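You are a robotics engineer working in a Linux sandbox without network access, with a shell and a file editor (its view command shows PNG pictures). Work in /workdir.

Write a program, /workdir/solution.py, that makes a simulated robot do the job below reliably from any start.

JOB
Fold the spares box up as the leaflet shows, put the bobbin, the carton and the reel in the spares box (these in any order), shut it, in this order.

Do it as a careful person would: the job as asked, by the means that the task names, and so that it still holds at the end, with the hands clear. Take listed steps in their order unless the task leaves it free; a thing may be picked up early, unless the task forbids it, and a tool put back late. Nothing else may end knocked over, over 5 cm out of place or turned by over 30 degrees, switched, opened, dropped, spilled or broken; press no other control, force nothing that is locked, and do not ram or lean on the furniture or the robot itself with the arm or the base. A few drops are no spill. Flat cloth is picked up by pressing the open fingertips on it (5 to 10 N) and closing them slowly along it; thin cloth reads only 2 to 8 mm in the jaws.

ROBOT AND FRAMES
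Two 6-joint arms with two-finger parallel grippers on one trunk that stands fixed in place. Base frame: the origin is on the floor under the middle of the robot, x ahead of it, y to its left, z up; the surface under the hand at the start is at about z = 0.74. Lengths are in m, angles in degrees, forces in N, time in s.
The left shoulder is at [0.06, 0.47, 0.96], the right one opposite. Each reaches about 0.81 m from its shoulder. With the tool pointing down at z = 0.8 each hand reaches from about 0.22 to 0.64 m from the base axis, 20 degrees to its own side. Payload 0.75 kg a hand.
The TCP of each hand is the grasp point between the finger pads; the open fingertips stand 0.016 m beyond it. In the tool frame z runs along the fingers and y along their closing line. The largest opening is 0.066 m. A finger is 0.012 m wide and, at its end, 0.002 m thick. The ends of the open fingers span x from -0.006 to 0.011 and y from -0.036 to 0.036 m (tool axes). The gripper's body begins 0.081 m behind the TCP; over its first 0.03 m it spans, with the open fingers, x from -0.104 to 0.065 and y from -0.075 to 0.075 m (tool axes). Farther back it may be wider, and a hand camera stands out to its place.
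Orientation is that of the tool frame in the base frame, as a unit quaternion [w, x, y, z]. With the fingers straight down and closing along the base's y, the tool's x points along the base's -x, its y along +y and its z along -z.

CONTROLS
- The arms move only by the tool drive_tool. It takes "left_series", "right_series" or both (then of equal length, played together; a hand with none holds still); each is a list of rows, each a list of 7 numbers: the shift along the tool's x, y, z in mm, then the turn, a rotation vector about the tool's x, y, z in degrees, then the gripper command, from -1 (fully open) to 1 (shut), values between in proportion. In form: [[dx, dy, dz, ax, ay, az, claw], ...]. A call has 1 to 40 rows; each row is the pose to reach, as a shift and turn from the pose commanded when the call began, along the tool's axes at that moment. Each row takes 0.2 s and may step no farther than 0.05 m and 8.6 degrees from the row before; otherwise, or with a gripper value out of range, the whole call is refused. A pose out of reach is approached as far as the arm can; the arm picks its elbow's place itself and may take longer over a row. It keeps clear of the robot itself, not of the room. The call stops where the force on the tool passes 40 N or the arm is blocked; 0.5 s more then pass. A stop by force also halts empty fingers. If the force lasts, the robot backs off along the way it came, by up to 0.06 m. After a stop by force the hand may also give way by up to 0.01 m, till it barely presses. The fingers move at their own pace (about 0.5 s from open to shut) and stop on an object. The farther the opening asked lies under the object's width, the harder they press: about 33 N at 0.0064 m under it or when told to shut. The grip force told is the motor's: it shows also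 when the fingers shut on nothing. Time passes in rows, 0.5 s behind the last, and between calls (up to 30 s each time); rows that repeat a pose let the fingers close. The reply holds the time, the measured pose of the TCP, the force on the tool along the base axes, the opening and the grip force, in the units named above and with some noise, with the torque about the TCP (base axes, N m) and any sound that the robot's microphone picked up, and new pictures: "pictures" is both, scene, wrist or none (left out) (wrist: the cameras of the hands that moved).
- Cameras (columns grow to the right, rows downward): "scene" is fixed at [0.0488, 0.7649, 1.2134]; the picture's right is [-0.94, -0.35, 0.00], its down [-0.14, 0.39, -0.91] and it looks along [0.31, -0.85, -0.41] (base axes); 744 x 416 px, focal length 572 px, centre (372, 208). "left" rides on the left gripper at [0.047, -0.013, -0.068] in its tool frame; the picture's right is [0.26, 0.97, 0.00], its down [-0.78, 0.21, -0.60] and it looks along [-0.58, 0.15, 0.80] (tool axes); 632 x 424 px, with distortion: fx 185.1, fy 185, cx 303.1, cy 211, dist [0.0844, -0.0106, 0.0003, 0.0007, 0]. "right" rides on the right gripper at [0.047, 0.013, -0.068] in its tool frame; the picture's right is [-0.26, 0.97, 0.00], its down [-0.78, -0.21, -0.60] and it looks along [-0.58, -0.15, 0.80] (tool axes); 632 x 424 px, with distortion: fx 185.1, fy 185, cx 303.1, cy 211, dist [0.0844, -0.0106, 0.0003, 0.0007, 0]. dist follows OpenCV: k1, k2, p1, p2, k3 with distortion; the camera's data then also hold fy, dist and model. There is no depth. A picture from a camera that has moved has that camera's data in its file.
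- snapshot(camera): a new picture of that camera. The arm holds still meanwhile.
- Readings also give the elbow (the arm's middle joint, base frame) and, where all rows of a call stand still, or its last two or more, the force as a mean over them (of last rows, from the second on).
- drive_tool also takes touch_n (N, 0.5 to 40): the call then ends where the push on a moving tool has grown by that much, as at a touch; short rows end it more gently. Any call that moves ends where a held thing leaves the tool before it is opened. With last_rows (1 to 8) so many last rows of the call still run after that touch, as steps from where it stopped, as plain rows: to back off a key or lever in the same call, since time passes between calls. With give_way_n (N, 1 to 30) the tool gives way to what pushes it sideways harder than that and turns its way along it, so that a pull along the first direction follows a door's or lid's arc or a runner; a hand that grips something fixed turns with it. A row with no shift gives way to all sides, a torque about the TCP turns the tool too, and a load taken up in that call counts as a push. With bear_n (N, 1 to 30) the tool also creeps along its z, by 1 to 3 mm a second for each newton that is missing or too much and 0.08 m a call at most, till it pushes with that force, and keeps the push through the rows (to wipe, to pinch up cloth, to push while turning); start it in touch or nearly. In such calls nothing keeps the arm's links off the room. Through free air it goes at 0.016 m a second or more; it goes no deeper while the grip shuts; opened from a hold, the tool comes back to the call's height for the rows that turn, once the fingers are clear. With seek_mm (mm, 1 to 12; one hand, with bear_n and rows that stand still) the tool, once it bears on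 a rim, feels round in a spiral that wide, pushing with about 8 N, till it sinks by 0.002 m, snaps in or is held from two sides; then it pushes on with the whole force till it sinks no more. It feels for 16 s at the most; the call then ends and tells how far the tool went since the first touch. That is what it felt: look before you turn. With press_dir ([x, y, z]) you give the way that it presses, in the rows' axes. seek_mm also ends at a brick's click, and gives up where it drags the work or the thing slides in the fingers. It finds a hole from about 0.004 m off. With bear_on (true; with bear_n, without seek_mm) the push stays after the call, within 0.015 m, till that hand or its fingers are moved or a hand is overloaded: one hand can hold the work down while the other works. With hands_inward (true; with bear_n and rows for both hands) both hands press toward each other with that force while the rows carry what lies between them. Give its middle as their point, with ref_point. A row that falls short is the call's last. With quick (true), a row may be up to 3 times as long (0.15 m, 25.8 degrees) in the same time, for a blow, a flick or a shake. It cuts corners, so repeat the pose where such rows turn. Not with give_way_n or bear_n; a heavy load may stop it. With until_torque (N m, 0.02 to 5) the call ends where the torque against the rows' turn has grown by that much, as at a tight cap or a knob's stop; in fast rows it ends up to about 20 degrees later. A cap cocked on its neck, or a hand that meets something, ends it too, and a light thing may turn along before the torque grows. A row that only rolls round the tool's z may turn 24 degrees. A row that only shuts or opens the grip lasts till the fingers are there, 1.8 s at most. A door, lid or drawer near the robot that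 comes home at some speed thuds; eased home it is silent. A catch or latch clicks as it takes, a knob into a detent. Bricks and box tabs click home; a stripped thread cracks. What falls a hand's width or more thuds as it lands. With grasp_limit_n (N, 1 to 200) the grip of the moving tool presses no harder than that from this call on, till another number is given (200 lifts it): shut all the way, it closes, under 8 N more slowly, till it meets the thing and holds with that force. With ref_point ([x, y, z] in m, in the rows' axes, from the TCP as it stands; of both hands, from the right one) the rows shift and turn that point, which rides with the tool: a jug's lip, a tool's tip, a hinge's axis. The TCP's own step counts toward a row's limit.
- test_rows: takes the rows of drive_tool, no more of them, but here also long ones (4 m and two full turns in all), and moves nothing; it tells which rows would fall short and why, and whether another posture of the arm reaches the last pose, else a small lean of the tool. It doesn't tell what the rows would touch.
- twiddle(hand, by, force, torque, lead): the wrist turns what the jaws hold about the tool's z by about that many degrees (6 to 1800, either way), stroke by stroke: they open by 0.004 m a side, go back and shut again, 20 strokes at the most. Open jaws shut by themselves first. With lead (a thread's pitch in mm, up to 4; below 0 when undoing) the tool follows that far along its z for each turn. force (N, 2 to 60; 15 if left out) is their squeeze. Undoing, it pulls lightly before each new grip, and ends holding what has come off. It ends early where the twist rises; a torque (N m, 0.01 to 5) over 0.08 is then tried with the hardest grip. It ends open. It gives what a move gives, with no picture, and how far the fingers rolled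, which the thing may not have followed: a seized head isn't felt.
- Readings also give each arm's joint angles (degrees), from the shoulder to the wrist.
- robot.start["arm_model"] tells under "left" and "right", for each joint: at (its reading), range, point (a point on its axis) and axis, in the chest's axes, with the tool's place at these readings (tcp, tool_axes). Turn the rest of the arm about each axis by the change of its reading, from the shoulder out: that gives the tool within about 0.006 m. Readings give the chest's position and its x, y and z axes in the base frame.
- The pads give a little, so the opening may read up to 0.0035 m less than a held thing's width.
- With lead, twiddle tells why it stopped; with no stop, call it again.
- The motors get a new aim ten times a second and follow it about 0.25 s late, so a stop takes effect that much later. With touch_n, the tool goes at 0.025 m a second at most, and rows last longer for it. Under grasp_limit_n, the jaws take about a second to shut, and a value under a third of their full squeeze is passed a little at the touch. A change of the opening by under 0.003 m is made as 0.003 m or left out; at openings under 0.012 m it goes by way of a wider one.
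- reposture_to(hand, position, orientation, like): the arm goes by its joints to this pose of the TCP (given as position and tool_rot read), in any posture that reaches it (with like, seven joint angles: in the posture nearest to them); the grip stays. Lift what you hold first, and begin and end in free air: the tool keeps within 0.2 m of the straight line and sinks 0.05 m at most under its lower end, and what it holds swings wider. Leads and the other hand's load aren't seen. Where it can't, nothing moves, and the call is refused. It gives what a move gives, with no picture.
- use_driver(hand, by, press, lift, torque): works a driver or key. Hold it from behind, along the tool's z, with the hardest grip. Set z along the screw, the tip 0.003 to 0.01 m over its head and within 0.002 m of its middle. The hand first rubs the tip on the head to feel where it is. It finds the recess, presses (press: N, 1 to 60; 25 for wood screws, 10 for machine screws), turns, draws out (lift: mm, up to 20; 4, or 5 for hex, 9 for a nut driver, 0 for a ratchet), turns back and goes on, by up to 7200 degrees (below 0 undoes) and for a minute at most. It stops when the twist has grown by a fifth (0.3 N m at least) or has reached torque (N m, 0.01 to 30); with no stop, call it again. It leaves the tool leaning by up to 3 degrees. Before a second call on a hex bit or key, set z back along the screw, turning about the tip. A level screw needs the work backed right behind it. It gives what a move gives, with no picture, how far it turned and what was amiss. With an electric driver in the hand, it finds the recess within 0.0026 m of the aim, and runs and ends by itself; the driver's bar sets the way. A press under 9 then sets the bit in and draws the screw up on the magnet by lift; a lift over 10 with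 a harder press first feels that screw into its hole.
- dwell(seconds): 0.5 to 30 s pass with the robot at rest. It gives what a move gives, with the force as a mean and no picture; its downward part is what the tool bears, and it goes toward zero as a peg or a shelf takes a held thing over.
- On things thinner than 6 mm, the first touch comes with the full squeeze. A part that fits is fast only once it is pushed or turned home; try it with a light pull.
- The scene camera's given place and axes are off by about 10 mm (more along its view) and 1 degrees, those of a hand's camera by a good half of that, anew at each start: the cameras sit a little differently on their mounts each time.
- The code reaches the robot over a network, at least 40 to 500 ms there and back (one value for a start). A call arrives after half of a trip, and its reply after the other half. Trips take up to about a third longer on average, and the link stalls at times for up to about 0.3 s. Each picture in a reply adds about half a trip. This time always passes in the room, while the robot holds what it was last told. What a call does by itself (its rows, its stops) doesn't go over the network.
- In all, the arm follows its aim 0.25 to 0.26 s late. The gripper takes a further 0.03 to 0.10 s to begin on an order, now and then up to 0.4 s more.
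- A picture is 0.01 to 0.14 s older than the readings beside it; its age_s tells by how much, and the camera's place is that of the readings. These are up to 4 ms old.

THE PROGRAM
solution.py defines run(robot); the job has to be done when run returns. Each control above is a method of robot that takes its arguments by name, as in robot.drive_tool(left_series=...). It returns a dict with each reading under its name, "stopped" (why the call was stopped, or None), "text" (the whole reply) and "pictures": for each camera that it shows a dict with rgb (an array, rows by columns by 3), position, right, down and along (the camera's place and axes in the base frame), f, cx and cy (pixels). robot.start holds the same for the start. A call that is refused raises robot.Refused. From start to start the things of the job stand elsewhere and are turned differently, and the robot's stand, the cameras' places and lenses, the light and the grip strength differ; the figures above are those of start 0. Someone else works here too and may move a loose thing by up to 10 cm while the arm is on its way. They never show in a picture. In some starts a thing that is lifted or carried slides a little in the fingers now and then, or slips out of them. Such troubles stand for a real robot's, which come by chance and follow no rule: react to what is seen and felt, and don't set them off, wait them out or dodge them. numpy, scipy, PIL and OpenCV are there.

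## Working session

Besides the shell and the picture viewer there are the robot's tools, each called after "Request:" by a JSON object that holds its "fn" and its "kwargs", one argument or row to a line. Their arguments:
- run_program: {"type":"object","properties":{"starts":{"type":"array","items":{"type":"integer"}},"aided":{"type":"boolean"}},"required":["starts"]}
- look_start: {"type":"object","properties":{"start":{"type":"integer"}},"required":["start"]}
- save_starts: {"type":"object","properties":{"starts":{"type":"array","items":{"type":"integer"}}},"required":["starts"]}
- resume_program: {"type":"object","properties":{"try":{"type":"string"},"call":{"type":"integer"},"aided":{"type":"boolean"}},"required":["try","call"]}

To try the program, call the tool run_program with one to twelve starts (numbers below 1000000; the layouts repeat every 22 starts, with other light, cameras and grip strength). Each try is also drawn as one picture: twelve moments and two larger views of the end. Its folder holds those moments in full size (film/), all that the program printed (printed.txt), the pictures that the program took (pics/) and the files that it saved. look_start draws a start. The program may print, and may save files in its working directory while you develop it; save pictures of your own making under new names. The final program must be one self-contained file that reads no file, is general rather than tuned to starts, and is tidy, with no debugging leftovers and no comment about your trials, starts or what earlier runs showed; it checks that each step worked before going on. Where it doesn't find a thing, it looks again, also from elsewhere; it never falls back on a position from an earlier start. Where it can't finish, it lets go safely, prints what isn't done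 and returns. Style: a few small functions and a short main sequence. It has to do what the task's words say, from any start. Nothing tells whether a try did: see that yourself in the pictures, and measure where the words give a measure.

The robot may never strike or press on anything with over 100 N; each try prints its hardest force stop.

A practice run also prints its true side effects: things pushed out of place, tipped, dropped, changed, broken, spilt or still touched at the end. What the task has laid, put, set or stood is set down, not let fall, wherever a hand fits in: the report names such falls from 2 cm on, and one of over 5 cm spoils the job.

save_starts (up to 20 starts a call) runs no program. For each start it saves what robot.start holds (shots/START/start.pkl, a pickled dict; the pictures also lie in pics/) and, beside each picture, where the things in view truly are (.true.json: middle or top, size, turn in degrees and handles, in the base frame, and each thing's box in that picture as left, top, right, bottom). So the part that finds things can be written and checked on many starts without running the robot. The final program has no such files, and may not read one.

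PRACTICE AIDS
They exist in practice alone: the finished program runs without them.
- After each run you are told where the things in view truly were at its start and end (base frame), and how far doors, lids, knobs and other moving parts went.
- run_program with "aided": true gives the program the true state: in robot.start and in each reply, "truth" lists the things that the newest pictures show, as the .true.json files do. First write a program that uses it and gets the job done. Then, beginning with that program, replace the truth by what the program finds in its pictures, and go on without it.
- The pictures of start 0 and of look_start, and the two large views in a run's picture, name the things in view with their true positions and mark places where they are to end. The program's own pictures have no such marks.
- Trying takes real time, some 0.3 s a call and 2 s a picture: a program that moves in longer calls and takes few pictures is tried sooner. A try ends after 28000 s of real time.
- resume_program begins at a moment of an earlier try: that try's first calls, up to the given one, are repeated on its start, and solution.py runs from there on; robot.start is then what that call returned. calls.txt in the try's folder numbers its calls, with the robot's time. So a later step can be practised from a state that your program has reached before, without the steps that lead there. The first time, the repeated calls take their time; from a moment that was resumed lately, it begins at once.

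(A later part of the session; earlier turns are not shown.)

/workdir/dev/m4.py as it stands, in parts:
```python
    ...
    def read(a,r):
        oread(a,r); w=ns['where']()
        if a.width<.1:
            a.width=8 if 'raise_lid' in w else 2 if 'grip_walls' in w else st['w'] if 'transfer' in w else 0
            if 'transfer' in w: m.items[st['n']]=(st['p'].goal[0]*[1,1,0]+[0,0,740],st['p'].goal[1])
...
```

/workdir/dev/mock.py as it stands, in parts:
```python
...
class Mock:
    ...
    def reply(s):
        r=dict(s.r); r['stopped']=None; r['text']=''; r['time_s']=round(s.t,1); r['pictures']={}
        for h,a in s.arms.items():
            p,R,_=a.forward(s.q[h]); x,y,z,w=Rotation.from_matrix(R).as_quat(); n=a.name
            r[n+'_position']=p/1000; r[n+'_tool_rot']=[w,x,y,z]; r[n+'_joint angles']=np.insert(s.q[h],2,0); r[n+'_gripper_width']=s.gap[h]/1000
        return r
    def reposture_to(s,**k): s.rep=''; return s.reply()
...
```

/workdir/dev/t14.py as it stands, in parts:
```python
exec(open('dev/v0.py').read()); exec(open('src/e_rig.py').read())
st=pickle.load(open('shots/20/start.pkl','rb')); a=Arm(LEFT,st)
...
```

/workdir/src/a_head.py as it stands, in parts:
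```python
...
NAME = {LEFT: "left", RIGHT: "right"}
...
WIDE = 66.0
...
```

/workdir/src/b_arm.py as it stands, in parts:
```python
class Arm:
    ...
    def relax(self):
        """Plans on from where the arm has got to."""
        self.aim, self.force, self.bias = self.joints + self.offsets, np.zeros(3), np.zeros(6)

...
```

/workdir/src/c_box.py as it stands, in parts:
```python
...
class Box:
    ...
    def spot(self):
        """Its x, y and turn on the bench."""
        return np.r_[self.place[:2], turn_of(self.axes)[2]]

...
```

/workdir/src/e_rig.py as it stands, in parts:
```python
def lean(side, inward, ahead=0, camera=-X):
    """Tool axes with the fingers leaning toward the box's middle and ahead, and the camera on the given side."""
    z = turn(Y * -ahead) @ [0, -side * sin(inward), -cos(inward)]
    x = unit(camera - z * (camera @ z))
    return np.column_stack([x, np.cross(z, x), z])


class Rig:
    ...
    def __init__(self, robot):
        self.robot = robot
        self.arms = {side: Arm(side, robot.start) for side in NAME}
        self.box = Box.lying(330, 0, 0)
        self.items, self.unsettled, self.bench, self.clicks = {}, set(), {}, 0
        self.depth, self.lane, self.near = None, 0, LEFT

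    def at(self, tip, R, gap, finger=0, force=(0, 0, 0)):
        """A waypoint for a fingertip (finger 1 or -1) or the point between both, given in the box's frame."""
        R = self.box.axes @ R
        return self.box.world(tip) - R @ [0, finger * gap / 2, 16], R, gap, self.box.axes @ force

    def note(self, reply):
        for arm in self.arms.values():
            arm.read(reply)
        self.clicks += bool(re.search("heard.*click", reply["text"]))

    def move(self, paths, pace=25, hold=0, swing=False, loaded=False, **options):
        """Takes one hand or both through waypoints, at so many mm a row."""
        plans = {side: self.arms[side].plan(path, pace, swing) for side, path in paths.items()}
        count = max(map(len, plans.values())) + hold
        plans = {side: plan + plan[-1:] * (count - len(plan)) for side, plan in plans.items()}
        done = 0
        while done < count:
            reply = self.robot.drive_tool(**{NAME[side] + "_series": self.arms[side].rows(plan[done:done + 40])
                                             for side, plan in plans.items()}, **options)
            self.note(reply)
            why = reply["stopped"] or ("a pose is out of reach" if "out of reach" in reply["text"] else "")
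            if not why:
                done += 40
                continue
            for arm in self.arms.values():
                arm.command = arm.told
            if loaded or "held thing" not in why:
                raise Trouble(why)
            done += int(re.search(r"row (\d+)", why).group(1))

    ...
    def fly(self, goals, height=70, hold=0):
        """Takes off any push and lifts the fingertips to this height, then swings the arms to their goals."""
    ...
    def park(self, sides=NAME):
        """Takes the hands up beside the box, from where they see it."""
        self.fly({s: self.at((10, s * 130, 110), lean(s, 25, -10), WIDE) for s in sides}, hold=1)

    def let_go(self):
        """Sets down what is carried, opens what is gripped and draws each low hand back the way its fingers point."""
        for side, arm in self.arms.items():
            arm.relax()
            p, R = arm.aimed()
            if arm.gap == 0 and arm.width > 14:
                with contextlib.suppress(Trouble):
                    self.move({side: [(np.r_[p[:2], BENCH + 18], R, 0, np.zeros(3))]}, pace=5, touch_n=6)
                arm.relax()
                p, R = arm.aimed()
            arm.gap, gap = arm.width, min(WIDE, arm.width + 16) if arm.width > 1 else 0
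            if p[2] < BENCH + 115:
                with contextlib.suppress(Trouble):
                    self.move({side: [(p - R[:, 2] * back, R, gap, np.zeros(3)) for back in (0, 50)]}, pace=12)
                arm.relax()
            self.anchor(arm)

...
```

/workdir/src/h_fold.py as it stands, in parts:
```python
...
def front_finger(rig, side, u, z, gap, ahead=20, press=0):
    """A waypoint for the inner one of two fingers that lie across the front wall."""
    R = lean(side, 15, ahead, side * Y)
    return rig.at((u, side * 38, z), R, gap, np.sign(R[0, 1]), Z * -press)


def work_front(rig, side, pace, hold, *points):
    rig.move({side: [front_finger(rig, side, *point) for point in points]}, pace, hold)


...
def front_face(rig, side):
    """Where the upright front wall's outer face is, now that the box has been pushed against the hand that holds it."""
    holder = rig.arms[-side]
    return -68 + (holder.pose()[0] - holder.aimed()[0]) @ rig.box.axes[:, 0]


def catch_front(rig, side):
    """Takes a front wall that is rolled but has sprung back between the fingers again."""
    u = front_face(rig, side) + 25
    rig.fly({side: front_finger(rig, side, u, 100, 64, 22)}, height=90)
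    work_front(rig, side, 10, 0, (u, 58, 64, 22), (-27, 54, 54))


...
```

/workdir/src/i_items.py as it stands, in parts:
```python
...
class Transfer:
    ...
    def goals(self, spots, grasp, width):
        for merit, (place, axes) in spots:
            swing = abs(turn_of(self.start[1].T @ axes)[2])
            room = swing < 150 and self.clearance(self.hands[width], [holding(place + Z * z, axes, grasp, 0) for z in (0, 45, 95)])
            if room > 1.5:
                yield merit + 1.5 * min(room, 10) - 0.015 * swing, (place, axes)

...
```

```bash
cd /workdir && cat src/i_items.py
```

```text
SLOTS = {"carton": (27, 26), "bobbin": (-27, 26), "reel": (0, -35)}
LOOKOUTS = ((40, 200, 170, 10, 0), (130, 170, 170, 20, 28), (-30, 130, 170, 25, -15), (20, 280, 170, -10, 10), (170, 150, 190, 35, 30))


def hand_points(gap):
    """Points all over the fingers, their rail, both cameras and the motor, in the tool's frame."""
    fingers = [(x * (6 + 0.35 * d), y * (gap / 2 + back * (2 + 0.36 * d)), 16 - d)
               for d in range(0, 81, 8) for x in (-1, 0, 1) for y in (-1, 1) for back in (0, 1)]
    bodies = (((-30, 38), (-72, 72), (-101, -69)), ((40, 66), (-23, 23), (-99, -71)),
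              ((-110, -45), (-21, 21), (-150, -97)), ((-27, 27), (-27, 27), (-180, -100)))
    return np.vstack([fingers] + [list(itertools.product(*(np.linspace(a, b, (b - a) // 18 + 2) for a, b in body))) for body in bodies])


def obstacles(rig, name):
    """The box's panels, the other items, the robot's trunk and the room that the leaflet may take up."""
    frames, far = rig.box.frames(), max(600, rig.items[name][0][0] + 40)
    spare = 9 * (rig.box.angles.get("back wall", 0) > 15)
    blocks = [Block(PANELS[key].points, *frames[key][::-1], spare * key.endswith(("lid", "flap", "wing")))
              for key in HINGES]
    blocks += [Block(item_points(key), *rig.items[key]) for key in rig.items if key != name]
    return blocks + [Block([(-300, -600, 0), (175, 600, 100)], Z * BENCH, np.eye(3)),
                     Block([(0, -600, -100), (300, 600, 400)], (far, 0, BENCH), turn(Y * 25))]


def item_cloud(name, place, axes):
    return item_points(name) @ axes.T + place


def margin_in_box(rig, cloud):
    """How far an item lies within the part of the floor that the wings and the flap leave free."""
    u, v, _ = rig.box.local(cloud).T
    return min(u.min() + 51, 66 - u.max(), 63 - np.abs(v).max())


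def places_in_box(rig, name, side):
    """Poses for an item in the box, each with its merit and the room that it should have."""
    for u, v, yaw in itertools.product(range(-27, 40, 9), (-44, -35, -26, -13, 0, 13, 20, 26, 32, 40), range(0, 360, 30)):
        pose = rig.box.world((u, v, 3)), rig.box.axes @ turn(Z * yaw)
        if margin_in_box(rig, item_cloud(name, *pose)) > 4:
            yield -0.6 * np.hypot(*np.subtract((u, v), SLOTS[name])) - 6 * abs(sin(yaw)) * (name == "carton"), 10, pose


def places_aside(rig, name, side):
    """Poses for an item on the bench beside the box's lane, each with its merit and the room that it should have."""
    for x, out, yaw in itertools.product(range(280, 521, 24), (180, 195, 215, 250), range(0, 360, 30)):
        pose = np.array([x, rig.lane + side * out, BENCH]), turn(Z * yaw)
        apart = np.abs(item_cloud(name, *pose)[:, 1] - rig.lane).min()
        depth = rig.depth[tuple(np.int32((pose[0] - MAP[0, 0])[:2] / CELL))]
        if apart > 160 and depth > 30:
            yield 0.1 * min(apart, 190) + 0.25 * min(depth, 64) - 0.03 * abs(x - 400) - 0.01 * out - 3 * (x < 370), 46, pose


def holding(place, axes, grasp, gap, back=0, press=0):
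    """The waypoint for the hand at an item, or drawn back from it; grasp has the tool's axes in the item's frame."""
    R = axes @ grasp
    return place + Z * (4 + 6 * abs(R[2, 0])) - R[:, 2] * (16 + back), R, gap, Z * -press


def way_in(rig, side, start, grasp):
    """The open hand's way from the side of the box to where it looks at an item."""
    high, low = (holding(*start, grasp, WIDE, back) for back in (110, 55))
    u, v, _ = rig.box.local(high[0])
    return [(high[0] + rig.box.axes[:, 1] * side * max(170 - side * v, 0) * (u > 20), *high[1:]), high, low]


def routes(rig, side, start, goal):
    """An item's ways to above its goal: low over the bench as far as can be, or at the height of the walls."""
    def over(pose, z):
        return np.r_[pose[0][:2], BENCH + z], pose[1]

    out = np.clip(side * rig.box.local(start[0])[1], 150, 200)
    wide, close = ((rig.box.world((0, side * v, 0)), goal[1]) for v in (out, 135))
    return ([over(start, 32), over(goal, 32)], [over(start, 32), over(wide, 32), over(close, 32), over(close, 61), over(goal, 61)],
            [over(start, 61), over(goal, 61)])


class Transfer:
    """A grasp on an item, a goal and a route, all within one arm's reach and clear of everything else."""

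    def __init__(self, rig, name, side, places):
        self.rig, self.name, self.side, self.arm = rig, name, side, rig.arms[side]
        self.blocks, self.start = obstacles(rig, name), rig.items[name]
        self.hands = {width: hand_points(min(width + 12, WIDE)) for width in (*SIZES[name][:2], WIDE)}
        spots = [(merit + 0.5 * min(room, ample), pose) for merit, ample, pose in places(rig, name, side)
                 if (room := self.room(item_cloud(name, *pose))) > 0.35 * ample]
        plans = [(merit + more, grasp, width, goal) for merit, grasp, width in best(self.grasps(), 16)
                 for more, goal in self.goals(best(spots, 100), grasp, width)]
        for _, self.grasp, width, self.goal in best(plans, 200):
            for self.way, route in enumerate(routes(rig, side, self.start, self.goal)):
                if self.passable(route, width):
                    return
        raise Trouble(f"there is no clear way for the {name}")

    def room(self, cloud):
        return min(block.distance(cloud).min() for block in self.blocks)

    def clearance(self, points, poses):
        """How near points of the hand come to an obstacle at some poses; nothing where a pose is too far."""
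        if any(self.arm.stretch(*pose) > 572 for pose in poses):
            return 0
        return self.room(np.vstack([points @ R.T + p for p, R, *_ in poses]))

    def grasps(self):
        """Grasps across the item or along it. One a little askew turns the item to the jaws as they shut."""
        for yaw, skew, tilt in itertools.product((0, 90, 180, 270), (0, -25, 25), range(-36, 37, 12)):
            grasp, width = turn(Z * (yaw + skew)) @ lean(self.side, 0, tilt), SIZES[self.name][yaw % 180 == 0]
            cost = 0.06 * abs(tilt) + 0.3 * max(width - 30, 0) + abs(skew) * (self.name != "reel") * width / 110
            room = self.clearance(self.hands[WIDE], [holding(*self.start, grasp, WIDE, back) for back in (0, 40, 80, 110)])
            if room > 0.5:
                with contextlib.suppress(Trouble):
                    joints = self.arm.posture(*holding(*self.start, grasp, WIDE, 55)[:2])
                    yield min(room, 14) - cost - 0.01 * abs(joints[5]), grasp, width

    def goals(self, spots, grasp, width):
        for merit, (place, axes) in spots:
            swing = abs(turn_of(self.start[1].T @ axes)[2])
            room = swing < 150 and self.clearance(self.hands[width], [holding(place + Z * z, axes, grasp, 0) for z in (0, 45, 95)])
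            if room > 1.5:
                yield merit + 1.5 * min(room, 10) - 0.015 * swing, (place, axes)

    def passable(self, route, width):
        path = way_in(self.rig, self.side, self.start, self.grasp) + [holding(*pose, self.grasp, 0) for pose in (self.start, *route, self.goal)]
        try:
            legs = [[self.arm.posture(*path[0][:2])]]
            for p, R, *_ in path[1:]:
                legs.append(self.arm.line(legs[-1][-1], p, R))
        except Trouble:
            return False
        joints = np.vstack(legs)
        if np.abs(np.diff(joints, axis=0)).max() > 16 or np.abs(joints[:, 4]).min() < 12 or np.abs(joints).max() > 155:
            return False
        p, R, *_ = holding(np.zeros(3), np.eye(3), self.grasp, 0)
        loaded = np.vstack([self.hands[width], (item_points(self.name) - p) @ R])
        return all(self.clearance(points, [self.arm.forward(each) for each in np.vstack(part)]) > least
                   for points, part, least in ((self.hands[WIDE], legs[:4], 0.5), (loaded, legs[4:], 1.5)))


def best(options, count):
    return sorted(options, key=lambda option: -option[0])[:count]


def locate(rig, name):
    """Looks round the bench until the item is seen. Gives points of it."""
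    for u, v, z, inward, ahead in LOOKOUTS:
        if name not in rig.items:
            rig.fly({s: rig.at((u, s * v, z), lean(s, inward, ahead), WIDE) for s in NAME}, height=140, hold=1)
            note_items(rig, rig.views())
    if name not in rig.items:
        raise Trouble(f"the {name} is not to be seen")
    return item_cloud(name, *rig.items[name])


def approach(rig, name, places):
    """Brings an open hand over an item, and plans anew until the item is seen to lie where it was taken to be."""
    for _ in range(4):
        side = LEFT if locate(rig, name)[:, 1].mean() > rig.lane else RIGHT
        plan = Transfer(rig, name, side, places)
        place, axes = rig.items.pop(name)
        path = way_in(rig, side, (place, axes), plan.grasp)
        rig.fly({side: path[0], -side: rig.at((0, -side * 220, 130), lean(-side, 25, -10), WIDE)}, height=110)
        rig.move({side: path[1:]}, hold=1)
        seen = find_item(rig.views([side]), name, rig.depth)
        if seen:
            half = 90 if name == "carton" else 45
            twist = (turn_of(axes.T @ seen[1])[2] + half) % (2 * half) - half
            rig.items[name] = seen[0], axes @ turn(Z * twist)
            if np.linalg.norm(seen[0] - place) < 12 and abs(twist) < 15:
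                return plan
        rig.move({side: path[1::-1]})
    raise Trouble(f"the {name} is seen at a new place each time")


def transfer(rig, name, places):
    """Picks an item up and sets it down at one of these places."""
    plan = approach(rig, name, places)
    side, arm, grasp, start, (place, axes) = plan.side, plan.arm, plan.grasp, rig.items.pop(name), plan.goal
    rig.settle({side: holding(*start, grasp, WIDE, 28)})
    rig.move({side: [holding(*start, grasp, gap) for gap in (WIDE, 0)]}, pace=12, hold=1)
    rig.unsettled.add(name)
    route = [holding(*pose, grasp, 0) for pose in routes(rig, side, start, plan.goal)[plan.way]]
    for part in (route[:1], route[1:], [holding(place + Z * 10, axes, grasp, 0)], [holding(place - Z, axes, grasp, 0, press=3)]):
        if not 14 < arm.width < 58:
            raise Trouble(f"the {name} is not in the fingers")
        rig.move({side: part}, pace=18, loaded=True)
    rig.unsettled.discard(name)
    arm.gap, gap = max(arm.width - 4, 0), min(arm.width + 12, WIDE)
    rig.move({side: [holding(place, axes, grasp, gap)]}, hold=1)
    rig.move({side: [holding(place + Z * z, axes, grasp, gap) for z in (25, 95)]}, pace=18)
    check(rig)


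def set_aside(rig, name, reach=np.inf):
    """Takes an item out of the lane in which the box is worked on, or in from beyond an easy reach."""
    def awkward():
        x, y, _ = locate(rig, name).T
        return np.abs(y - rig.lane).min() < 147 or x.max() > reach

    if awkward():
        transfer(rig, name, places_aside)
    if awkward():
        raise Trouble(f"the {name} is still in the way")


def make_room(rig, x=None):
    """Clears the lane, and brings the box to where the next fold is made."""
    for name in SIZES:
        set_aside(rig, name)
    if x:
        bring(rig, x)


def pack(rig, name):
    """Sets an item down in the box, unless it lies well in there. One that has merely fallen in is taken up again."""
    def inside():
        return margin_in_box(rig, locate(rig, name)) > -2

    if not inside():
        set_aside(rig, name, 570)
    if not inside() or name in rig.unsettled:
        rig.unsettled.discard(name)
        bring(rig, 360)
        transfer(rig, name, places_in_box)
    if not inside():
        raise Trouble(f"the {name} does not lie well in the box")
```

```bash
cd /workdir && cat dev/d.py dev/e20.py
```

```text
# ---- development wrappers (never part of the final program)
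import pickle, sys, time, copy, os
MOCK=False; RESUME=None; _SPY=[]
np.set_printoptions(precision=1, suppress=True, linewidth=170)
def log(*a):
    if MOCK: print(*a); return
    with open('log.txt','a') as f: print(*a,file=f)
def truth(r): return {t['name'].replace('spares box ','').replace('lid wing','wing').replace('lid flap','flap'):t for t in r.get('truth',[])}
def t_angles(r): return {k:t['now'] for k,t in truth(r).items() if 'now' in t}
def short(k): return ''.join(w[0] for w in k.split()).upper() if k not in('lid','flap') else k
def t_box(r):
    T=truth(r); a=[];b=[]
    for k,p in (('left side',(0,76.3)),('right side',(0,-76.3)),('front wall',(-66.4,0)),('back wall',(66.6,0))):
        if k in T: a.append(p); b.append(T[k]['pivot'][:2])
    if len(a)<2: return None
    a=np.array(a); b=np.array(b)*1000; A=a-a.mean(0); Bb=b-b.mean(0)
    yaw=np.degrees(np.arctan2((A[:,0]*Bb[:,1]-A[:,1]*Bb[:,0]).sum(),(A*Bb).sum())); B=turn(Z*yaw)
    return Box.lying(*(b.mean(0)-B[:2,:2]@a.mean(0)),yaw,t_angles(r))
def ints(v): return ' '.join(str(int(round(c))) for c in v)
class Spy:
    def __init__(s,robot): s.robot=robot; s.start=robot.start; s.Refused=robot.Refused; s.n=0; s.r=robot.start; s.shots=[]; s.an={}; s.rig=None; s.gauge=np.zeros(3); s.states=[]; s.count=0; s.skip=0; s.k={}; s.servo=[]
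    def call(s,f,**k):
        if s.__dict__.get('head') and not MOCK: log(s.head); s.head=None
        r=getattr(s.robot,f)(**k); s.n+=1; s.time=r.get('time_s',s.__dict__.get('time'))
        if f!='snapshot': s.r=r; s.k=k
        elif not MOCK:
            h=LEFT if k['camera']=='left' else RIGHT
            s.shots.append(dict(n=s.n,side=h,pic={a:b for a,b in r['pictures'][k['camera']].items() if a!='rgb'},joints=s.rig.arms[h].joints,gap=s.rig.arms[h].gap,truth=r.get('truth',[])+s.r.get('truth',[]),tag=where(),box=s.rig.box.__dict__.copy(),cal=s.rig.arms[h].errors,bench=s.rig.bench.get(h)))
            pickle.dump(s.shots,open('shots.pkl','wb'))
        return r
    def drive_tool(s,**k): return s.call('drive_tool',**k)
    def dwell(s,**k): return s.call('dwell',**k)
    def reposture_to(s,**k):
        try: return s.call('reposture_to',**k)
        except s.Refused as e: log('refused',e); raise
    def snapshot(s,**k): return s.call('snapshot',**k)
def where():
    f=sys._getframe(1); out=[]
    while f:
        n=f.f_code.co_name
        if n in('run','achieve'): break
        if n not in('call','snapshot','views','note','_note','move','<listcomp>','<lambda>','where','drive_tool','_track','push'): out.append(n)
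        f=f.f_back
    return '<'.join(out[:2])
_old_note=Rig.note
def _note(g,r):
    _old_note(g,r); s=g.robot
    hands=[h for h in NAME if NAME[h]+'_series' in s.k]
    if MOCK:
        if s.robot.rep: print(s.n,where(),hands,s.robot.rep)
        return
    msg=f"{s.n} t{r['time_s']:.0f} {where()}"
    for h in hands:
        a=g.arms[h]; s.servo.append(dict(n=s.n,side=h,tag=where(),aim=a.aim-a.offsets,cmd=a.inverse(*a.command,a.joints)[0],q=a.joints,heading=a.heading,force=a.force,rows=s.k[NAME[h]+'_series'][-3:]))
    pickle.dump(s.servo,open('servo.pkl','wb'))
    for h in hands:
        a=g.arms[h]; msg+=f" {a.name[0]}:e[{ints(g.box.axes.T@(a.pose()[0]-a.aimed()[0]))}]F[{ints(g.box.axes.T@r[a.name+'_force'])}]w{a.width:.1f}"
    b=t_box(r)
    if b and 'spares box' in truth(r):
        d=b.spot-g.box.spot-s.gauge; tilt=truth(r)['spares box']['tilt']
        if np.abs(d[:2]).max()>2.4 or abs(d[2])>1.4 or tilt: msg+=f" box[{ints(d)}]"+(f" tilt{tilt}" if tilt else '')
    an={short(k):round(v) for k,v in t_angles(r).items()}; an.update({k:tuple(int(round(c*1000)) for c in t['centre'])+(round(t['yaw']),t['tilt']) for k,t in truth(r).items() if k in SIZES})
    ch={k:v for k,v in an.items() if np.abs(np.subtract(v,s.an.get(k,0))).max()>2}; s.an.update(ch)
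    log(msg,' '.join(f'{k}={v}'.replace(' ','') for k,v in ch.items()),(r['stopped'] or '')[:110])
    for l in r['text'].split('\n'):
        if l.strip() and not l.startswith(('time_s','left_','right_','chest','stopped','left joints','right joints','stops so')): log('   ',l[:200])
Rig.note=_note
_old_init=Rig.__init__
def _init(g,robot):
    s=Spy(robot); _old_init(g,s); s.rig=g; _SPY[:]=[s]
    if MOCK: return
    pickle.dump({k:v for k,v in robot.start.items() if k!='pictures'},open('start.pkl','wb'))
    if RESUME:
        st=min([x for r in ([RESUME] if isinstance(RESUME,str) else RESUME) for x in pickle.load(open('/workdir/runs/%s/states.pkl'%r,'rb'))],key=lambda x:abs(x['time']-robot.start['time_s'])); log('resume',st['n'],st['time'],robot.start['time_s'])
        s.n,s.skip,s.gauge=st['n'],st['count'],st['gauge']; g.box=Box(**st['box']); g.items,g.bench=st['items'],st['bench']; g.depth,g.lane,g.near=st.get('lane',(np.full(MAP.shape[:2],99.),25,LEFT))
        for h in NAME: g.arms[h].__dict__.update(st['arms'][h])
Rig.__init__=_init
_old_achieve=achieve
def achieve(g,step,*a,**k):
    s=g.robot; s.count+=1
    if s.count<=s.skip: return
    n0=s.n; s.head=f"== {step.__name__} {' '.join(map(str,a))} (resume at {s.n}) spot {ints(g.box.spot)}"
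    out=_old_achieve(g,step,*a,**k)
    if MOCK or s.n==n0: return out
    if step.__name__=='survey':
        b=t_box(s.r)
        if b: s.gauge=b.spot-g.box.spot; log('lane',g.lane,'edge',bench_edge(g.depth),'gauge',s.gauge,'items',{n:ints(p[0][:2]) for n,p in g.items.items()})
    s.states.append(copy.deepcopy(dict(n=s.n,time=s.time,count=s.count,gauge=s.gauge,box=g.box.__dict__,items=g.items,bench=g.bench,lane=(g.depth,g.lane,g.near),arms={h:a.__dict__ for h,a in g.arms.items()}))); pickle.dump(s.states,open('states.pkl','wb'))
    return out
_old_track=track; _old_fit=fit; _fits=[]
def fit(*a):
    out=_old_fit(*a); _fits.append(out[1]); return out
def track(g,views,expected):
    s=g.robot; before=g.box.spot; del _fits[:]
    try: _old_track(g,views,expected)
    finally:
        s.shots[-1]['expected']=expected; s.shots[-1]['nviews']=len(views); s.shots[-1]['after']=g.box.__dict__.copy()
        b=t_box(s.r); msg=f"  see {_fits} d[{ints(g.box.spot-before)}]"
        if b: msg+=f" err{(g.box.spot+s.gauge-b.spot).round(1)} "+' '.join(f"{short(k)}:{g.box.angles.get(k,0):.0f}/{v:.0f}" for k,v in b.angles.items() if k in expected or abs(g.box.angles.get(k,0)-v)>8)
        else: msg+=' '+' '.join(f"{short(k)}:{g.box.angles.get(k,0):.0f}" for k in expected)
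        log(msg)
_old_print=print
def print(*a,**k):
    _old_print(*a,**k)
    if 'file' not in k and not MOCK: log('PRINT',*a)
_old_find=find_item
def find_item(views,name,depth):
    out=_old_find(views,name,depth); s=_SPY[0]; t=None
    for sh in s.shots[-len(views):]: t=truth({'truth':sh['truth'][::-1]}).get(name) or t
    if t:
        if not out: log(f'  item {name} not found in {len(views)} views')
        else:
            e=out[0][:2]+s.gauge[:2]-np.array(t['centre'][:2])*1000; ey=(turn_of(out[1])[2]+s.gauge[2]-t['yaw']+90)%180-90 if name!='reel' else 0
            if len(views)==1 or np.abs(e).max()>7 or abs(ey)>20: log(f'  item {name} n{len(views)} err[{ints(e)} {ey:.0f}]')
    elif out and len(views)==1: log(f'  item {name} at {ints(out[0][:2])}')
    return out
_old_T=Transfer.__init__
def _T(p,rig,name,side,places):
    t=time.time(); _old_T(p,rig,name,side,places)
    if not MOCK: log(f"  plan {name} {ints(p.start[0][:2])} tilt{np.degrees(np.arcsin(p.grasp[2,0])):.0f} gy{np.degrees(np.arctan2(p.grasp[0,1],p.grasp[1,1])):.0f} way{p.way} -> {ints(p.goal[0][:2])} {turn_of(p.goal[1])[2]:.0f} {time.time()-t:.0f}s")
Transfer.__init__=_T

def fine(rig,tag):
    a=t_angles(rig.robot.r); f,w,i=(a.get(k,0) for k in ('front wall','wall top','inner wall'))
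    d=lambda t: np.array([-cos(t),sin(t)]); p=np.array([-66.4,1.5])+45.6*d(f)+6.5*d(f+w)+45.7*d(f+w+i)
    log(f'      FINE {tag}: FW{f} WT{w} IW{i} tab u{p[0]:.1f} z{p[1]:.1f}', ' '.join(f"{A.name[0]}:e{(rig.box.axes.T@(A.pose()[0]-A.aimed()[0])).round(1)}" for A in rig.arms.values()))
RESUME=['048_start30','048_start39']
_lf=lock_front; _n=[0]
def lock_front(rig, side):
    _n[0]+=1
    rig.views()
    if _n[0]>2: return _lf(rig,side)
    work_front(rig, side, 8, 1, (-27, 46, 46, 20, 3))
    work_front(rig, side, 8, 1, (-27, 36, 45, 15, 4), (-30, 26, 42, 10, 4))
    work_front(rig, side, 8, 1, (-35, 18, 37, 4, 4), (-40, 11, 32, 0, 4))
    rig.box=rig.box.folded(SPRUNG)
    work_front(rig, side, 8, 1, (-42, 9, 22, 0))
    work_front(rig, side, 25, 0, (-42, 14, 30, 0), (-42, 70, 30, 0),(-30,85,0,0))
    rig.views()
    if _n[0]==2:
        rig.fly({side: front_finger(rig, side, -60, 110, 62, 28)}, height=90)
        work_front(rig, side, 10, 0, (-100, 105, 62, 28),(-170, 100, 62, 28),(-170, 60, 62, 28))
def crease_back(rig): raise SystemExit
STAGES['folding the box'][9]=(crease_back,)
_run=run
def run(robot):
    try: _run(robot)
    except SystemExit: pass
```

```bash
cd /workdir && python3 - <<'P'
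import re
def sub(f,a,b):
    s=open(f).read(); assert s.count(a)==1,(f,a,s.count(a)); open(f,'w').write(s.replace(a,b))
sub('src/e_rig.py','''                arm.relax()
            self.anchor(arm)

    def anchor(self, arm):
        """Tells an arm its pose outright: after a row that fell short, it is not known what further rows would start from."""
        p, R = arm.command
        with contextlib.suppress(self.robot.Refused):
            self.note(self.robot.reposture_to(hand=arm.name, position=(p / 1000).tolist(), like=np.insert(arm.joints, 2, 0).tolist(),
                                              orientation=np.roll(Rotation.from_matrix(R).as_quat(), 1).tolist()))
''','''                arm.relax()

    def anchor(self, side):
        """Repostures an arm on the spot. After a row that fell short, this settles the pose that rows start from."""
        arm = self.arms[side]
        p, R = arm.command
        with contextlib.suppress(self.robot.Refused):
            self.note(self.robot.reposture_to(hand=arm.name, position=(p / 1000).tolist(), like=np.insert(arm.joints, 2, 0).tolist(),
                                              orientation=np.roll(Rotation.from_matrix(R).as_quat(), 1).tolist()))
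            arm.command = arm.told
            self.adrift.discard(side)
''')
sub('src/e_rig.py','''        self.fly({s: self.at((10, s * 130, 110), lean(s, 25, -10), WIDE) for s in sides}, hold=1)
''','''        goals = {s: self.at((10, s * 130, 110), lean(s, 25, -10), WIDE) for s in sides}
        for side in self.adrift & set(sides):
            self.fly({side: goals[side]})
            self.anchor(side)
        self.fly(goals, hold=1)
''')
sub('src/e_rig.py','''            for arm in self.arms.values():
                arm.command = arm.told
''','''            for arm in self.arms.values():
                arm.command = arm.told
            if not reply["stopped"]:
                self.adrift.update(NAME)
''')
sub('src/e_rig.py','''        self.items, self.unsettled, self.bench, self.clicks = {}, set(), {}, 0
''','''        self.items, self.unsettled, self.adrift, self.bench, self.clicks = {}, set(), set(), {}, 0
''')
sub('src/h_fold.py','''    """Takes a front wall that is rolled but has sprung back between the fingers again."""
    u = front_face(rig, side) + 25
    rig.fly({side: front_finger(rig, side, u, 100, 64, 22)}, height=90)
    work_front(rig, side, 10, 0, (u, 58, 64, 22), (-27, 54, 54))
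''','''    """Pushes up a front wall that is rolled but has sprung back, and takes it between the fingers again."""
    rig.fly({side: front_finger(rig, side, -120, 120, 0, 12)}, height=120)
    work_front(rig, side, 12, 0, (-145, 100, 0, 10), (-145, 42, 0, 10), (-110, 44, 0, 10), (-92, 52, 0, 12))
    work_front(rig, side, 10, 0, (-76, 60, 14), (-56, 64, 44), (-43, 58, 62), (-27, 54, 54))
''')
P
cat dev/mock.py | head -80; cat dev/m4.py; grep -a -n "reach\|stopped\|block" runs/052_*/log.txt | head -20
```

```text
"""offline robot: follows rows exactly; reports clearances"""
import sys, pickle, numpy as np
from scipy.spatial import cKDTree
from scipy.spatial.transform import Rotation
def slab(x0,x1,y0,y1,z0,z1,d=7):
    g=np.stack(np.meshgrid(*[np.linspace(a,b,max(2,int(abs(b-a)/d)+1)) for a,b in((x0,x1),(y0,y1),(z0,z1))]),-1).reshape(-1,3)
    return g[(np.isclose(g,g.min(0))|np.isclose(g,g.max(0))).any(1)]
def gripper(side,gap):
    P=[]
    for d in range(0,86,5):
        w0,w1=-6-.4*min(d,63),6+.31*min(d,63)
        if d>70: w0,w1=-22,22
        for s in(1,-1): P.append(slab(w0,w1,s*gap/2,s*(gap/2+2+.36*min(d,75)),16-d,16-d))
    n=sum(map(len,P))
    P+=[slab(-25,25,-62,62,-69,-100),slab(-25,25,-62-gap/5,62+gap/5,-81,-104),slab(-30,38,-62,62,-98,-101),slab(40,66,-13*side-10,-13*side+10,-71,-99),slab(-27,27,-27,27,-100,-215),slab(-110,-60,-21,21,-97,-150),slab(-70,-25,-12,12,-125,-140)]
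    return np.vstack(P),n
class Refused(Exception): pass
class Mock:
    Refused=Refused
    def __init__(s,ns,start,pose,leaf=610,quiet=False):
        s.ns=ns; s.start=pickle.load(open(f'/workdir/shots/{start}/start.pkl','rb')); s.r=dict(s.start); s.t=0; s.leaf=leaf; s.pose=pose
        s.arms={h:ns['Arm'](h,s.start) for h in (1,-1)}; s.q={h:a.joints.copy() for h,a in s.arms.items()}; s.cmd={h:a.told for h,a in s.arms.items()}; s.gap={1:66,-1:66}; s.rep=''; s.off={1:np.zeros(6),-1:np.zeros(6)}
    def cloud(s,h,q):
        a=s.arms[h]; p,R,_=a.forward(q); P,n=gripper(h,s.gap[h]); P=P@R.T+p
        Rm,t=np.eye(3),np.zeros(3); pts=[]
        for point,step in zip(a.points,s.ns['turn'](a.axes*(q-a.zero)[:,None])): pts.append(Rm@point+t); Rm,t=Rm@step,Rm@(point-step@point)+t
        fore=np.linspace(pts[2],pts[4],30); ring=slab(-20,20,-20,20,-20,20,20)
        return np.vstack([P,(fore[:,None]+ring).reshape(-1,3)]),n
    def drive_tool(s,left_series=None,right_series=None,**kw):
        turn=s.ns['turn']; ser={h:v for h,v in((1,left_series),(-1,right_series)) if v}; n=len(next(iter(ser.values()))); assert n<=40,n
        c0=dict(s.cmd); m=dict(hh=999,trunk=999,bench=999,leaf=999,dq=0,reach=0,q5=99,roll=0); bad=''
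        for i in range(n):
            for h,v in ser.items():
                r=np.array(v[i]); pr=np.array(v[i-1]) if i else np.zeros(7); p0,R0=c0[h]
                da=s.ns['turn_of'](turn(pr[3:6]).T@turn(r[3:6]))
                if np.linalg.norm(r[:3]-pr[:3])>50 or np.linalg.norm(da)>8.6: bad+=f' STEP{i}'
                assert -1<=r[6]<=1,r
                s.cmd[h]=p0+R0@r[:3],R0@turn(r[3:6]); a=s.arms[h]; q,ok=a.inverse(*s.cmd[h],s.q[h]); s.gap[h]=(1-r[6])*33
                if not ok: bad+=f' IK{h}:{i}'
                m['dq']=max(m['dq'],np.abs(q-s.q[h]).max()); s.q[h]=q; m['q5']=min(m['q5'],abs(q[4])); m['roll']=max(m['roll'],abs(q[5]))
                p,R=s.cmd[h]; m['reach']=max(m['reach'],np.linalg.norm(p-200*R[:,2]-a.points[1]))
            C={h:s.cloud(h,s.q[h]+s.off[h]) for h in(1,-1)}
            m['hh']=min(m['hh'],cKDTree(C[1][0]).query(C[-1][0],distance_upper_bound=80)[0].min())
            for h in ser:
                P,k=C[h]; m['trunk']=min(m['trunk'],np.maximum(P[:,0]-168,P[:,2]-840).min()); m['bench']=min(m['bench'],P[k:,2].min()-740)
                L=P[np.abs(P[:,1]-s.pose[1])<220]
                if len(L): m['leaf']=min(m['leaf'],((s.leaf-L[:,0])*.9+(L[:,2]-740)*.42).min())
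        s.t+=n*.2+.7; lim=dict(hh=11,trunk=5,bench=22,leaf=11,q5=9)
        s.rep=bad+''.join(f' {k}={v:.0f}' for k,v in m.items() if (k in lim and v<lim[k]) or (k=='dq' and v>16) or (k=='reach' and v>578) or (k=='roll' and v>160))
        return s.reply()
    def reply(s):
        r=dict(s.r); r['stopped']=None; r['text']=''; r['time_s']=round(s.t,1); r['pictures']={}
        for h,a in s.arms.items():
            p,R,_=a.forward(s.q[h]); x,y,z,w=Rotation.from_matrix(R).as_quat(); n=a.name
            r[n+'_position']=p/1000; r[n+'_tool_rot']=[w,x,y,z]; r[n+'_joint angles']=np.insert(s.q[h],2,0); r[n+'_gripper_width']=s.gap[h]/1000
        return r
    def reposture_to(s,**k): s.rep=''; return s.reply()
    def dwell(s,seconds): s.t+=seconds; s.rep=''; return s.reply()
    def snapshot(s,camera): s.rep=''; return s.reply()
if __name__=='__main__':
    for pose in eval(sys.argv[1]):
        ns={'__name__':'sol'}; exec(open('/workdir/solution.py').read(),ns); ns['MOCK']=True; ns['Arm'].STIFFNESS=1e15; ns['Arm'].LAG=0; ns['Arm'].SAG=0; ns['DQ']={1:np.zeros(6),-1:np.zeros(6)}
        m=Mock(ns,20,pose); print('==',pose); ns['run'](m); print('time',round(m.t))
import sys,time; sys.path.insert(0,'/workdir/dev')
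from m2 import *
def go(k):
    ns,m,T=load(k); Box=ns['Box']; turn=ns['turn']; ints=ns['ints']; m.leaf=max(610,*(T[n]['centre'][0]*1000+50 for n in ns['SIZES']))
    m.items={n:(np.r_[np.array(T[n]['centre'][:2])*1000,740],turn([0,0,T[n]['yaw']*(n!='reel')])) for n in ns['SIZES']}
    ns['Rig'].views=lambda g,sides=0:[]; ns['search']=lambda *a:Box.lying(*m.pose); ns['calibrate']=lambda *a:(Box.lying(*m.pose),True)
    def track(g,v,e): g.box=g.box.folded({k:(a if a!=12 else 20 if k in g.box.angles else 0) for k,a in e.items()})
    E=185 if k%22 in(4,9,11,13,14,15,16,17) else 240 if k%22 in (2,18,19,20) else 288; MAP=ns['MAP']; ns['bench_map']=lambda v:np.maximum(np.minimum(E-MAP[...,1],MAP[...,0]-215),0)
    ns['track']=track; ns['find_item']=lambda v,n,d:m.items[n]
    st={}; oread=ns['Arm'].read; out=[]
    def read(a,r):
        oread(a,r); w=ns['where']()
        if a.width<.1:
            a.width=8 if 'raise_lid' in w else 2 if 'grip_walls' in w else st['w'] if 'transfer' in w else 0
            if 'transfer' in w: m.items[st['n']]=(st['p'].goal[0]*[1,1,0]+[0,0,740],st['p'].goal[1])
    ns['Arm'].read=read; TR=ns['Transfer']
    def Transfer(rig,name,side,places):
        t=time.time(); p=TR(rig,name,side,places); st.update(p=p,n=name,w=ns['SIZES'][name][int(abs(p.grasp[1,1])>.7)]-1)
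        g=p.goal[0] if p.goal[0][2]<741 else rig.box.local(p.goal[0])
        out.append(f"{name[:3]} w{st['w']+1} t{np.degrees(np.arcsin(p.grasp[2,0])):.0f}{'S'*int(abs(p.grasp[0,1]*p.grasp[1,1])>.1)} r{p.way}>({ints(g[:2])})"); return p
    ns['Transfer']=Transfer
    if len(sys.argv)>2: exec(sys.argv[2])
    ns['run'](m); print(k,ints(m.pose),round(m.t),' | '.join(out),flush=True)
for k in eval(sys.argv[1]): go(k)
36:    left hand out of reach, approached as far as the arm can: row 8 (row 8: the arm would meet the robot's body; short by 0.01 m and 0.0 degrees)
37:PRINT Went wrong: fold_front: a pose is out of reach
39:    left hand out of reach, approached as far as the arm can: row 1 (row 1: the arm would meet the robot's body; short by 0.008 m and 1.0 degrees)
40:274 t472 anchor<let_go box[4 3 -1]  stopped (left hand): the arm was blocked (hand on the robot's body); the commanded pose is now the measured on
78:318 t539 work_front<lock_front l:e[-1 -10 27]F[1 0 7]w32.3 box[13 -10 -2] LFE=93 IW=30 WT=99 stopped in row 3 (left hand): the force on the tool passed its limit at 40 N (the readings are from after the 
79:PRINT Went wrong: fold_front: stopped in row 3 (left hand): the force on the tool passed its limit at 40 N (the readings are from after the stop); the commanded pose is now the measured one
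```

```bash
cd /workdir && python3 - <<'P'
def sub(f,a,b):
    s=open(f).read(); assert s.count(a)==1,(f,a,s.count(a)); open(f,'w').write(s.replace(a,b))
sub('src/e_rig.py','''            if not reply["stopped"]:
                self.adrift.update(NAME)
            if loaded or "held thing" not in why:
''','''            if loaded or "held thing" not in why:
                self.adrift.update(NAME)
''')
sub('src/e_rig.py','After a row that fell short, this settles','After rows that were cut short, this settles')
P
./b dev/d.py && cat > /tmp/c.py <<'P'
import sys; sys.path.insert(0,'/workdir/dev')
P
timeout 500 python3 dev/m4.py "[30,39]" 2>&1 | grep -a "catch_front\|work_front\|^3" | head -20; ./b dev/d.py dev/e20.py
```

```text
30 314 -32 12 686 car w30 t0 r0>(400 220) | bob w28 t0 r0>(496 220) | car w30 t-24 r1>(27 26) | bob w28 t0 r1>(-27 26) | ree w36 t0S r1>(0 -35)
39 317 -60 -5 664 car w30 t-24 r0>(496 144) | car w30 t-24 r1>(27 26) | bob w28 t0 r1>(-27 26) | ree w36 t0S r1>(0 -35)
```

Request:
{"fn": "resume_program", "kwargs": {
  "try": "048_start30",
  "call": 230,
  "aided": true
}}

```text
start 30: the program ran to its end; ended at 541 s after 88 calls; force stops 0; side effects: none; picture: runs/053_start30/film.png
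truly, at the start (base frame, m): spares box middle [0.314, -0.032, 0.741], turned -78.0 degrees; bobbin middle [0.306, 0.18, 0.749], turned 163.0 degrees; spares box inside top [0.315, -0.032, 0.743], turned -78.0 degrees; carton middle [0.441, 0.169, 0.748], turned 125.0 degrees; reel middle [0.357, -0.287, 0.749], turned -64.0 degrees; spares box right side middle [0.335, -0.129, 0.741], turned to -0.0 degrees (shut 90.0, open 0.0); spares box right front ear middle [0.245, -0.148, 0.741], turned to -0.0 degrees (shut 90.0, open 0.0); spares box left back ear middle [0.379, 0.084, 0.741], turned to 0.0 degrees (shut 90.0, open 0.0); spares box right back ear middle [0.421, -0.11, 0.741], turned to 0.0 degrees (shut 90.0, open 0.0); spares box left lid wing middle [0.467, 0.092, 0.741], turned to 0.0 degrees (shut 90.0, open 0.0); spares box front wall middle [0.226, -0.051, 0.741], turned to -0.0 degrees (shut 90.0, open 0.0); spares box left side middle [0.292, 0.065, 0.741], turned to -0.0 degrees (shut 90.0, open 0.0); spares box wall top middle [0.201, -0.056, 0.741], turned to -0.0 degrees (shut 90.0, open 0.0); spares box back wall middle [0.401, -0.013, 0.741], turned to -0.0 degrees (shut 90.0, open 0.0); spares box inner wall middle [0.176, -0.062, 0.741], turned to 0.0 degrees (shut 90.0, open 0.0); spares box right lid wing middle [0.504, -0.081, 0.741], turned to 0.0 degrees (shut 90.0, open 0.0)
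truly, at the end (base frame, m): spares box middle [0.368, 0.017, 0.742], turned -91.0 degrees; bobbin middle [0.523, 0.195, 0.749], turned 180.0 degrees; spares box inside top [0.37, 0.017, 0.743], turned -91.0 degrees; carton middle [0.422, 0.196, 0.748], turned 180.0 degrees; reel middle [0.357, -0.287, 0.749], turned -64.0 degrees; spares box left side middle [0.37, 0.094, 0.764], turned to 89.0 degrees (shut 90.0, open 0.0); spares box right side middle [0.367, -0.06, 0.764], turned to 89.1 degrees (shut 90.0, open 0.0); spares box right back ear middle [0.43, -0.036, 0.764], turned to 91.0 degrees (shut 90.0, open 0.0); spares box left back ear middle [0.432, 0.067, 0.764], turned to 91.2 degrees (shut 90.0, open 0.0); spares box wall top middle [0.305, 0.018, 0.787], turned to 85.1 degrees (shut 90.0, open 0.0); spares box inner wall middle [0.309, 0.018, 0.765], turned to 93.9 degrees (shut 90.0, open 0.0); spares box front wall middle [0.301, 0.018, 0.764], turned to 89.4 degrees (shut 90.0, open 0.0); spares box back wall middle [0.458, 0.015, 0.742], turned to -0.1 degrees (shut 90.0, open 0.0); spares box right lid wing middle [0.543, -0.056, 0.758], turned to 99.7 degrees (shut 90.0, open 0.0); spares box left lid wing middle [0.546, 0.082, 0.758], turned to 99.7 degrees (shut 90.0, open 0.0); spares box lid middle [0.542, 0.013, 0.742], turned to 0.1 degrees (shut 90.0, open 0.0)
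truly, parts that move: spares box right side turns from 90 (shut) to 0 (open) degrees: -0 at the start, -0 to 92 on the way, 89.1 at the end; spares box right front ear turns from 90 (shut) to 0 (open) degrees: -0 at the start, -0 to 91.1 on the way, 89.6 at the end; spares box left back ear turns from 90 (shut) to 0 (open) degrees: 0 at the start, 0 to 91.6 on the way, 91.2 at the end; spares box right back ear turns from 90 (shut) to 0 (open) degrees: 0 at the start, 0 to 91.2 on the way, 91 at the end; spares box left lid wing turns from 90 (shut) to 0 (open) degrees: 0 at the start, 0 to 99.9 on the way, 99.7 at the end; spares box front wall turns from 90 (shut) to 0 (open) degrees: -0 at the start, -0 to 90.7 on the way, 89.4 at the end; spares box left side turns from 90 (shut) to 0 (open) degrees: -0 at the start, -0 to 90.6 on the way, 89 at the end; spares box wall top turns from 90 (shut) to 0 (open) degrees: -0 at the start, -0 to 98.2 on the way, 85.1 at the end
Went wrong: fold_front: a pose is out of reach
```

```bash
cd /workdir && cut -c1-170 runs/053_start30/log.txt | grep -av "see \[" | sed -n 8,95p
```

```text
238 t424 rock<fold_front l:e[3 0 5]F[-8 10 7]w1.8 r:e[3 0 3]F[-8 -10 6]w1.8 box[1 0 0] tilt3 BW=3 LFE=84 RFE=83 FW=20 
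239 t426 release_walls<fold_front l:e[0 0 -3]F[0 -1 -4]w31.6 box[2 0 -1] tilt3 LS=80 
240 t426 fold_front r:e[4 1 3]F[-2 -2 10]w1.8 box[3 1 -1] tilt3  
241 t430 fly<raise_front l:e[1 -1 1]F[4 -3 -4]w63.9 box[3 2 -1] tilt3  
242 t431 raise_front<fold_front l:e[2 0 2]F[-3 3 3]w63.9 box[3 2 -1] tilt3  
243 t434 raise_front<fold_front l:e[1 2 -1]F[-4 5 -2]w64.0 box[4 2 -1] tilt4 LFE=87 FW=80 RFE=89 
244 t436 raise_front<fold_front l:e[1 -1 0]F[1 0 -5]w63.9 box[3 1 0] tilt2 RFE=86 LFE=84 FW=39 
245 t438 fly<roll_front l:e[1 0 1]F[0 0 -4]w63.9 box[3 1 0] tilt2  
246 t441 fly<roll_front l:e[2 0 3]F[-2 5 1]w0.0 box[4 2 0] tilt2  
247 t445 work_front<roll_front l:e[0 -1 2]F[-3 5 2]w40.2 box[5 2 -1] LFE=88 FW=82 BW=0 RFE=89 
248 t446 work_front<roll_front l:e[3 -2 5]F[-4 6 6]w55.8 box[5 2 -1] LFE=98 FW=91 LS=84 
251 t448 work_front<lock_front l:e[1 -3 1]F[-3 4 6]w45.7 box[5 2 -1] WT=81 IW=14 LS=88 
252 t449 work_front<lock_front l:e[3 -2 2]F[-3 4 7]w41.8 box[5 2 -1] LFE=93 WT=98 IW=26 
253 t450 work_front<lock_front l:e[5 0 1]F[-2 5 5]w32.4 box[4 2 0] IW=52 
254 t451 work_front<lock_front l:e[1 0 3]F[-7 9 8]w24.1 box[4 2 0] LFE=90 IW=59 
255 t453 work_front<lock_front l:e[2 1 0]F[-3 6 0]w0.0 box[4 2 0] IW=28 LFE=84 LS=80 WT=54 FW=51 
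258 t455 fly<catch_front l:e[1 2 -3]F[1 0 -4]w0.0 box[4 2 0]  
259 t456 fly<catch_front l:e[-2 1 -1]F[3 -7 -1]w0.0 box[4 2 0]  
260 t459 work_front<catch_front l:e[3 -2 3]F[-2 3 0]w0.0 box[4 2 0]  
261 t462 work_front<catch_front l:e[1 -2 3]F[-3 6 3]w54.0 box[4 2 0] LFE=99 IW=33 WT=64 FW=77 
264 t463 work_front<lock_front l:e[2 -2 2]F[-3 3 5]w46.4 box[4 2 0] LFE=104 FW=85 LS=86 
265 t464 work_front<lock_front l:e[2 1 -1]F[-2 4 5]w42.4 box[4 2 0] LFE=89 IW=48 WT=83 LS=90 
266 t466 work_front<lock_front l:e[5 0 0]F[-4 5 4]w31.9 box[4 2 0] IW=61 FW=88 WT=91 
267 t467 work_front<lock_front l:e[1 0 1]F[-5 7 6]w23.7 box[4 2 0] WT=96 
268 t469 work_front<lock_front l:e[1 0 -2]F[-5 5 0]w0.0 box[4 3 0] IW=32 LFE=84 LS=80 WT=54 FW=51 
271 t470 fly<lock_front l:e[1 1 -5]F[-1 -1 -5]w0.0 box[4 3 0]  
272 t472 fly<lock_front l:e[2 1 -3]F[1 -6 -3]w61.6 box[4 3 0] FW=44 RFE=86 
273 t474 work_front<lock_front l:e[61 1 45]F[6 -7 -1]w60.7 box[4 3 0]  
    left hand out of reach, approached as far as the arm can: row 8 (row 8: the arm would meet the robot's body; short by 0.01 m and 0.0 degrees)
PRINT Went wrong: fold_front: a pose is out of reach
274 t475 let_go l:e[24 -12 -40]F[6 -4 -1]w65.0 box[4 3 0]  
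    left hand out of reach, approached as far as the arm can: row 1 (row 1: the arm would meet the robot's body; short by 0.008 m and 1.0 degrees)
275 t477 let_go r:e[-3 -2 -16]F[0 0 -3]w17.8 box[4 3 0] RS=82 RFE=83 
276 t481 fly<park l:e[-6 -3 1]F[-4 3 1]w65.8 box[4 3 0]  
277 t482 anchor<park box[4 3 0]  
278 t483 fly<park r:e[-2 -1 -10]F[-1 0 -4]w17.8 box[4 3 0]  
279 t484 fly<park r:e[-4 -3 -13]F[6 4 -2]w65.8 box[4 3 0]  
280 t485 anchor<park box[4 3 0]  
281 t486 fly<park l:e[4 -1 -3]F[-6 4 1]w65.8 r:e[2 -2 8]F[1 1 -4]w65.8 box[4 3 0]  
284 t489 fly<grip_walls l:e[3 0 -4]F[-6 5 1]w43.9 r:e[5 1 15]F[-6 -7 -1]w44.1  
287 t492 grip_walls<fold_front l:e[4 1 -5]F[-6 9 2]w1.8 r:e[7 1 14]F[-6 -8 0]w1.8 box[4 1 0] LS=90 RS=90 LFE=87 RFE=86 
288 t493 carry<fold_front l:e[5 2 -5]F[-3 6 1]w1.8 r:e[7 1 13]F[8 7 1]w1.8 box[5 2 -1]  
289 t494 release_walls<fold_front l:e[4 0 -9]F[0 -1 -3]w32.1 box[4 2 -1] LS=80 LFE=84 
290 t495 fold_front r:e[6 2 15]F[5 4 9]w1.8 box[3 2 0]  
291 t496 fly<catch_front l:e[5 0 -10]F[0 0 -3]w32.1 box[3 2 0]  
292 t500 fly<catch_front l:e[4 1 -5]F[2 -6 -2]w0.0 box[3 2 0]  
293 t503 work_front<catch_front l:e[4 0 -2]F[-2 4 0]w0.0 box[3 2 0] FW=51 
294 t505 work_front<catch_front l:e[4 -1 -2]F[-4 4 3]w54.3 box[3 2 0] LFE=99 FW=79 LS=84 RFE=89 
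297 t507 work_front<lock_front l:e[4 -1 -3]F[-4 4 5]w46.5 box[4 2 -1] LFE=102 WT=67 IW=39 FW=87 LS=88 
298 t508 work_front<lock_front l:e[4 1 -6]F[-3 5 4]w41.5 box[4 2 -1] LFE=89 IW=48 WT=88 
299 t509 work_front<lock_front l:e[7 1 -6]F[-2 4 2]w32.5 box[4 1 -1] IW=59 WT=92 
300 t511 work_front<lock_front l:e[1 0 -5]F[-7 8 5]w24.6 box[6 0 -1] IW=67 
301 t513 work_front<lock_front l:e[0 -1 -5]F[-1 0 0]w10.9 box[9 -1 -2] FW=90 IW=109 WT=70 stopped in row 4 (left hand): the held thing left the tool; the commanded pose i
302 t514 work_front<lock_front l:e[2 1 -4]F[4 -6 -3]w15.8 box[7 0 -1] IW=98 WT=74 
303 t516 work_front<lock_front l:e[0 1 -5]F[-2 2 -1]w11.2 box[7 0 -1] IW=108 WT=70 stopped in row 4 (left hand): the held thing left the tool; the commanded pose is now t
304 t517 work_front<lock_front l:e[-1 1 -3]F[1 0 -5]w15.1 box[6 0 -1] IW=104 
305 t519 work_front<lock_front l:e[-1 1 -2]F[5 -5 -1]w9.7 box[6 1 -1] IW=107 
306 t521 work_front<lock_front l:e[-1 -2 7]F[-3 4 10]w10.3 box[6 -1 0]  
307 t523 work_front<lock_front l:e[0 1 -2]F[0 0 -4]w15.4 box[7 0 -1] tilt1  
308 t524 work_front<lock_front l:e[0 2 -1]F[6 -7 0]w8.5 box[6 1 -1] tilt1 WT=73 
309 t526 work_front<lock_front l:e[1 -2 13]F[-5 10 21]w8.9 box[7 -2 0] WT=80 IW=101 
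    heard: click, click
310 t528 work_front<lock_front l:e[0 -1 -2]F[-1 0 -4]w29.8 box[7 -1 0]  
311 t532 fly<lock_front l:e[3 -3 4]F[-2 2 0]w0.0 box[7 -1 0]  
312 t534 lock_front<lock_front l:e[1 3 -1]F[-3 1 17]w0.0 box[7 -1 0] WT=85 IW=94 
313 t535 fly<park l:e[2 1 -3]F[0 0 -4]w0.0 box[7 -1 0]  
314 t537 fly<park l:e[-2 0 -2]F[6 -4 -3]w65.7 box[7 -1 0]  
315 t539 release_walls<fold_front r:e[0 0 -1]F[-1 1 -4]w31.8 box[7 -1 -1]  
316 t540 fly<park l:e[-2 1 -1]F[5 -4 -3]w65.7 r:e[-1 0 0]F[6 4 -2]w65.5 box[7 -1 -1]  
```

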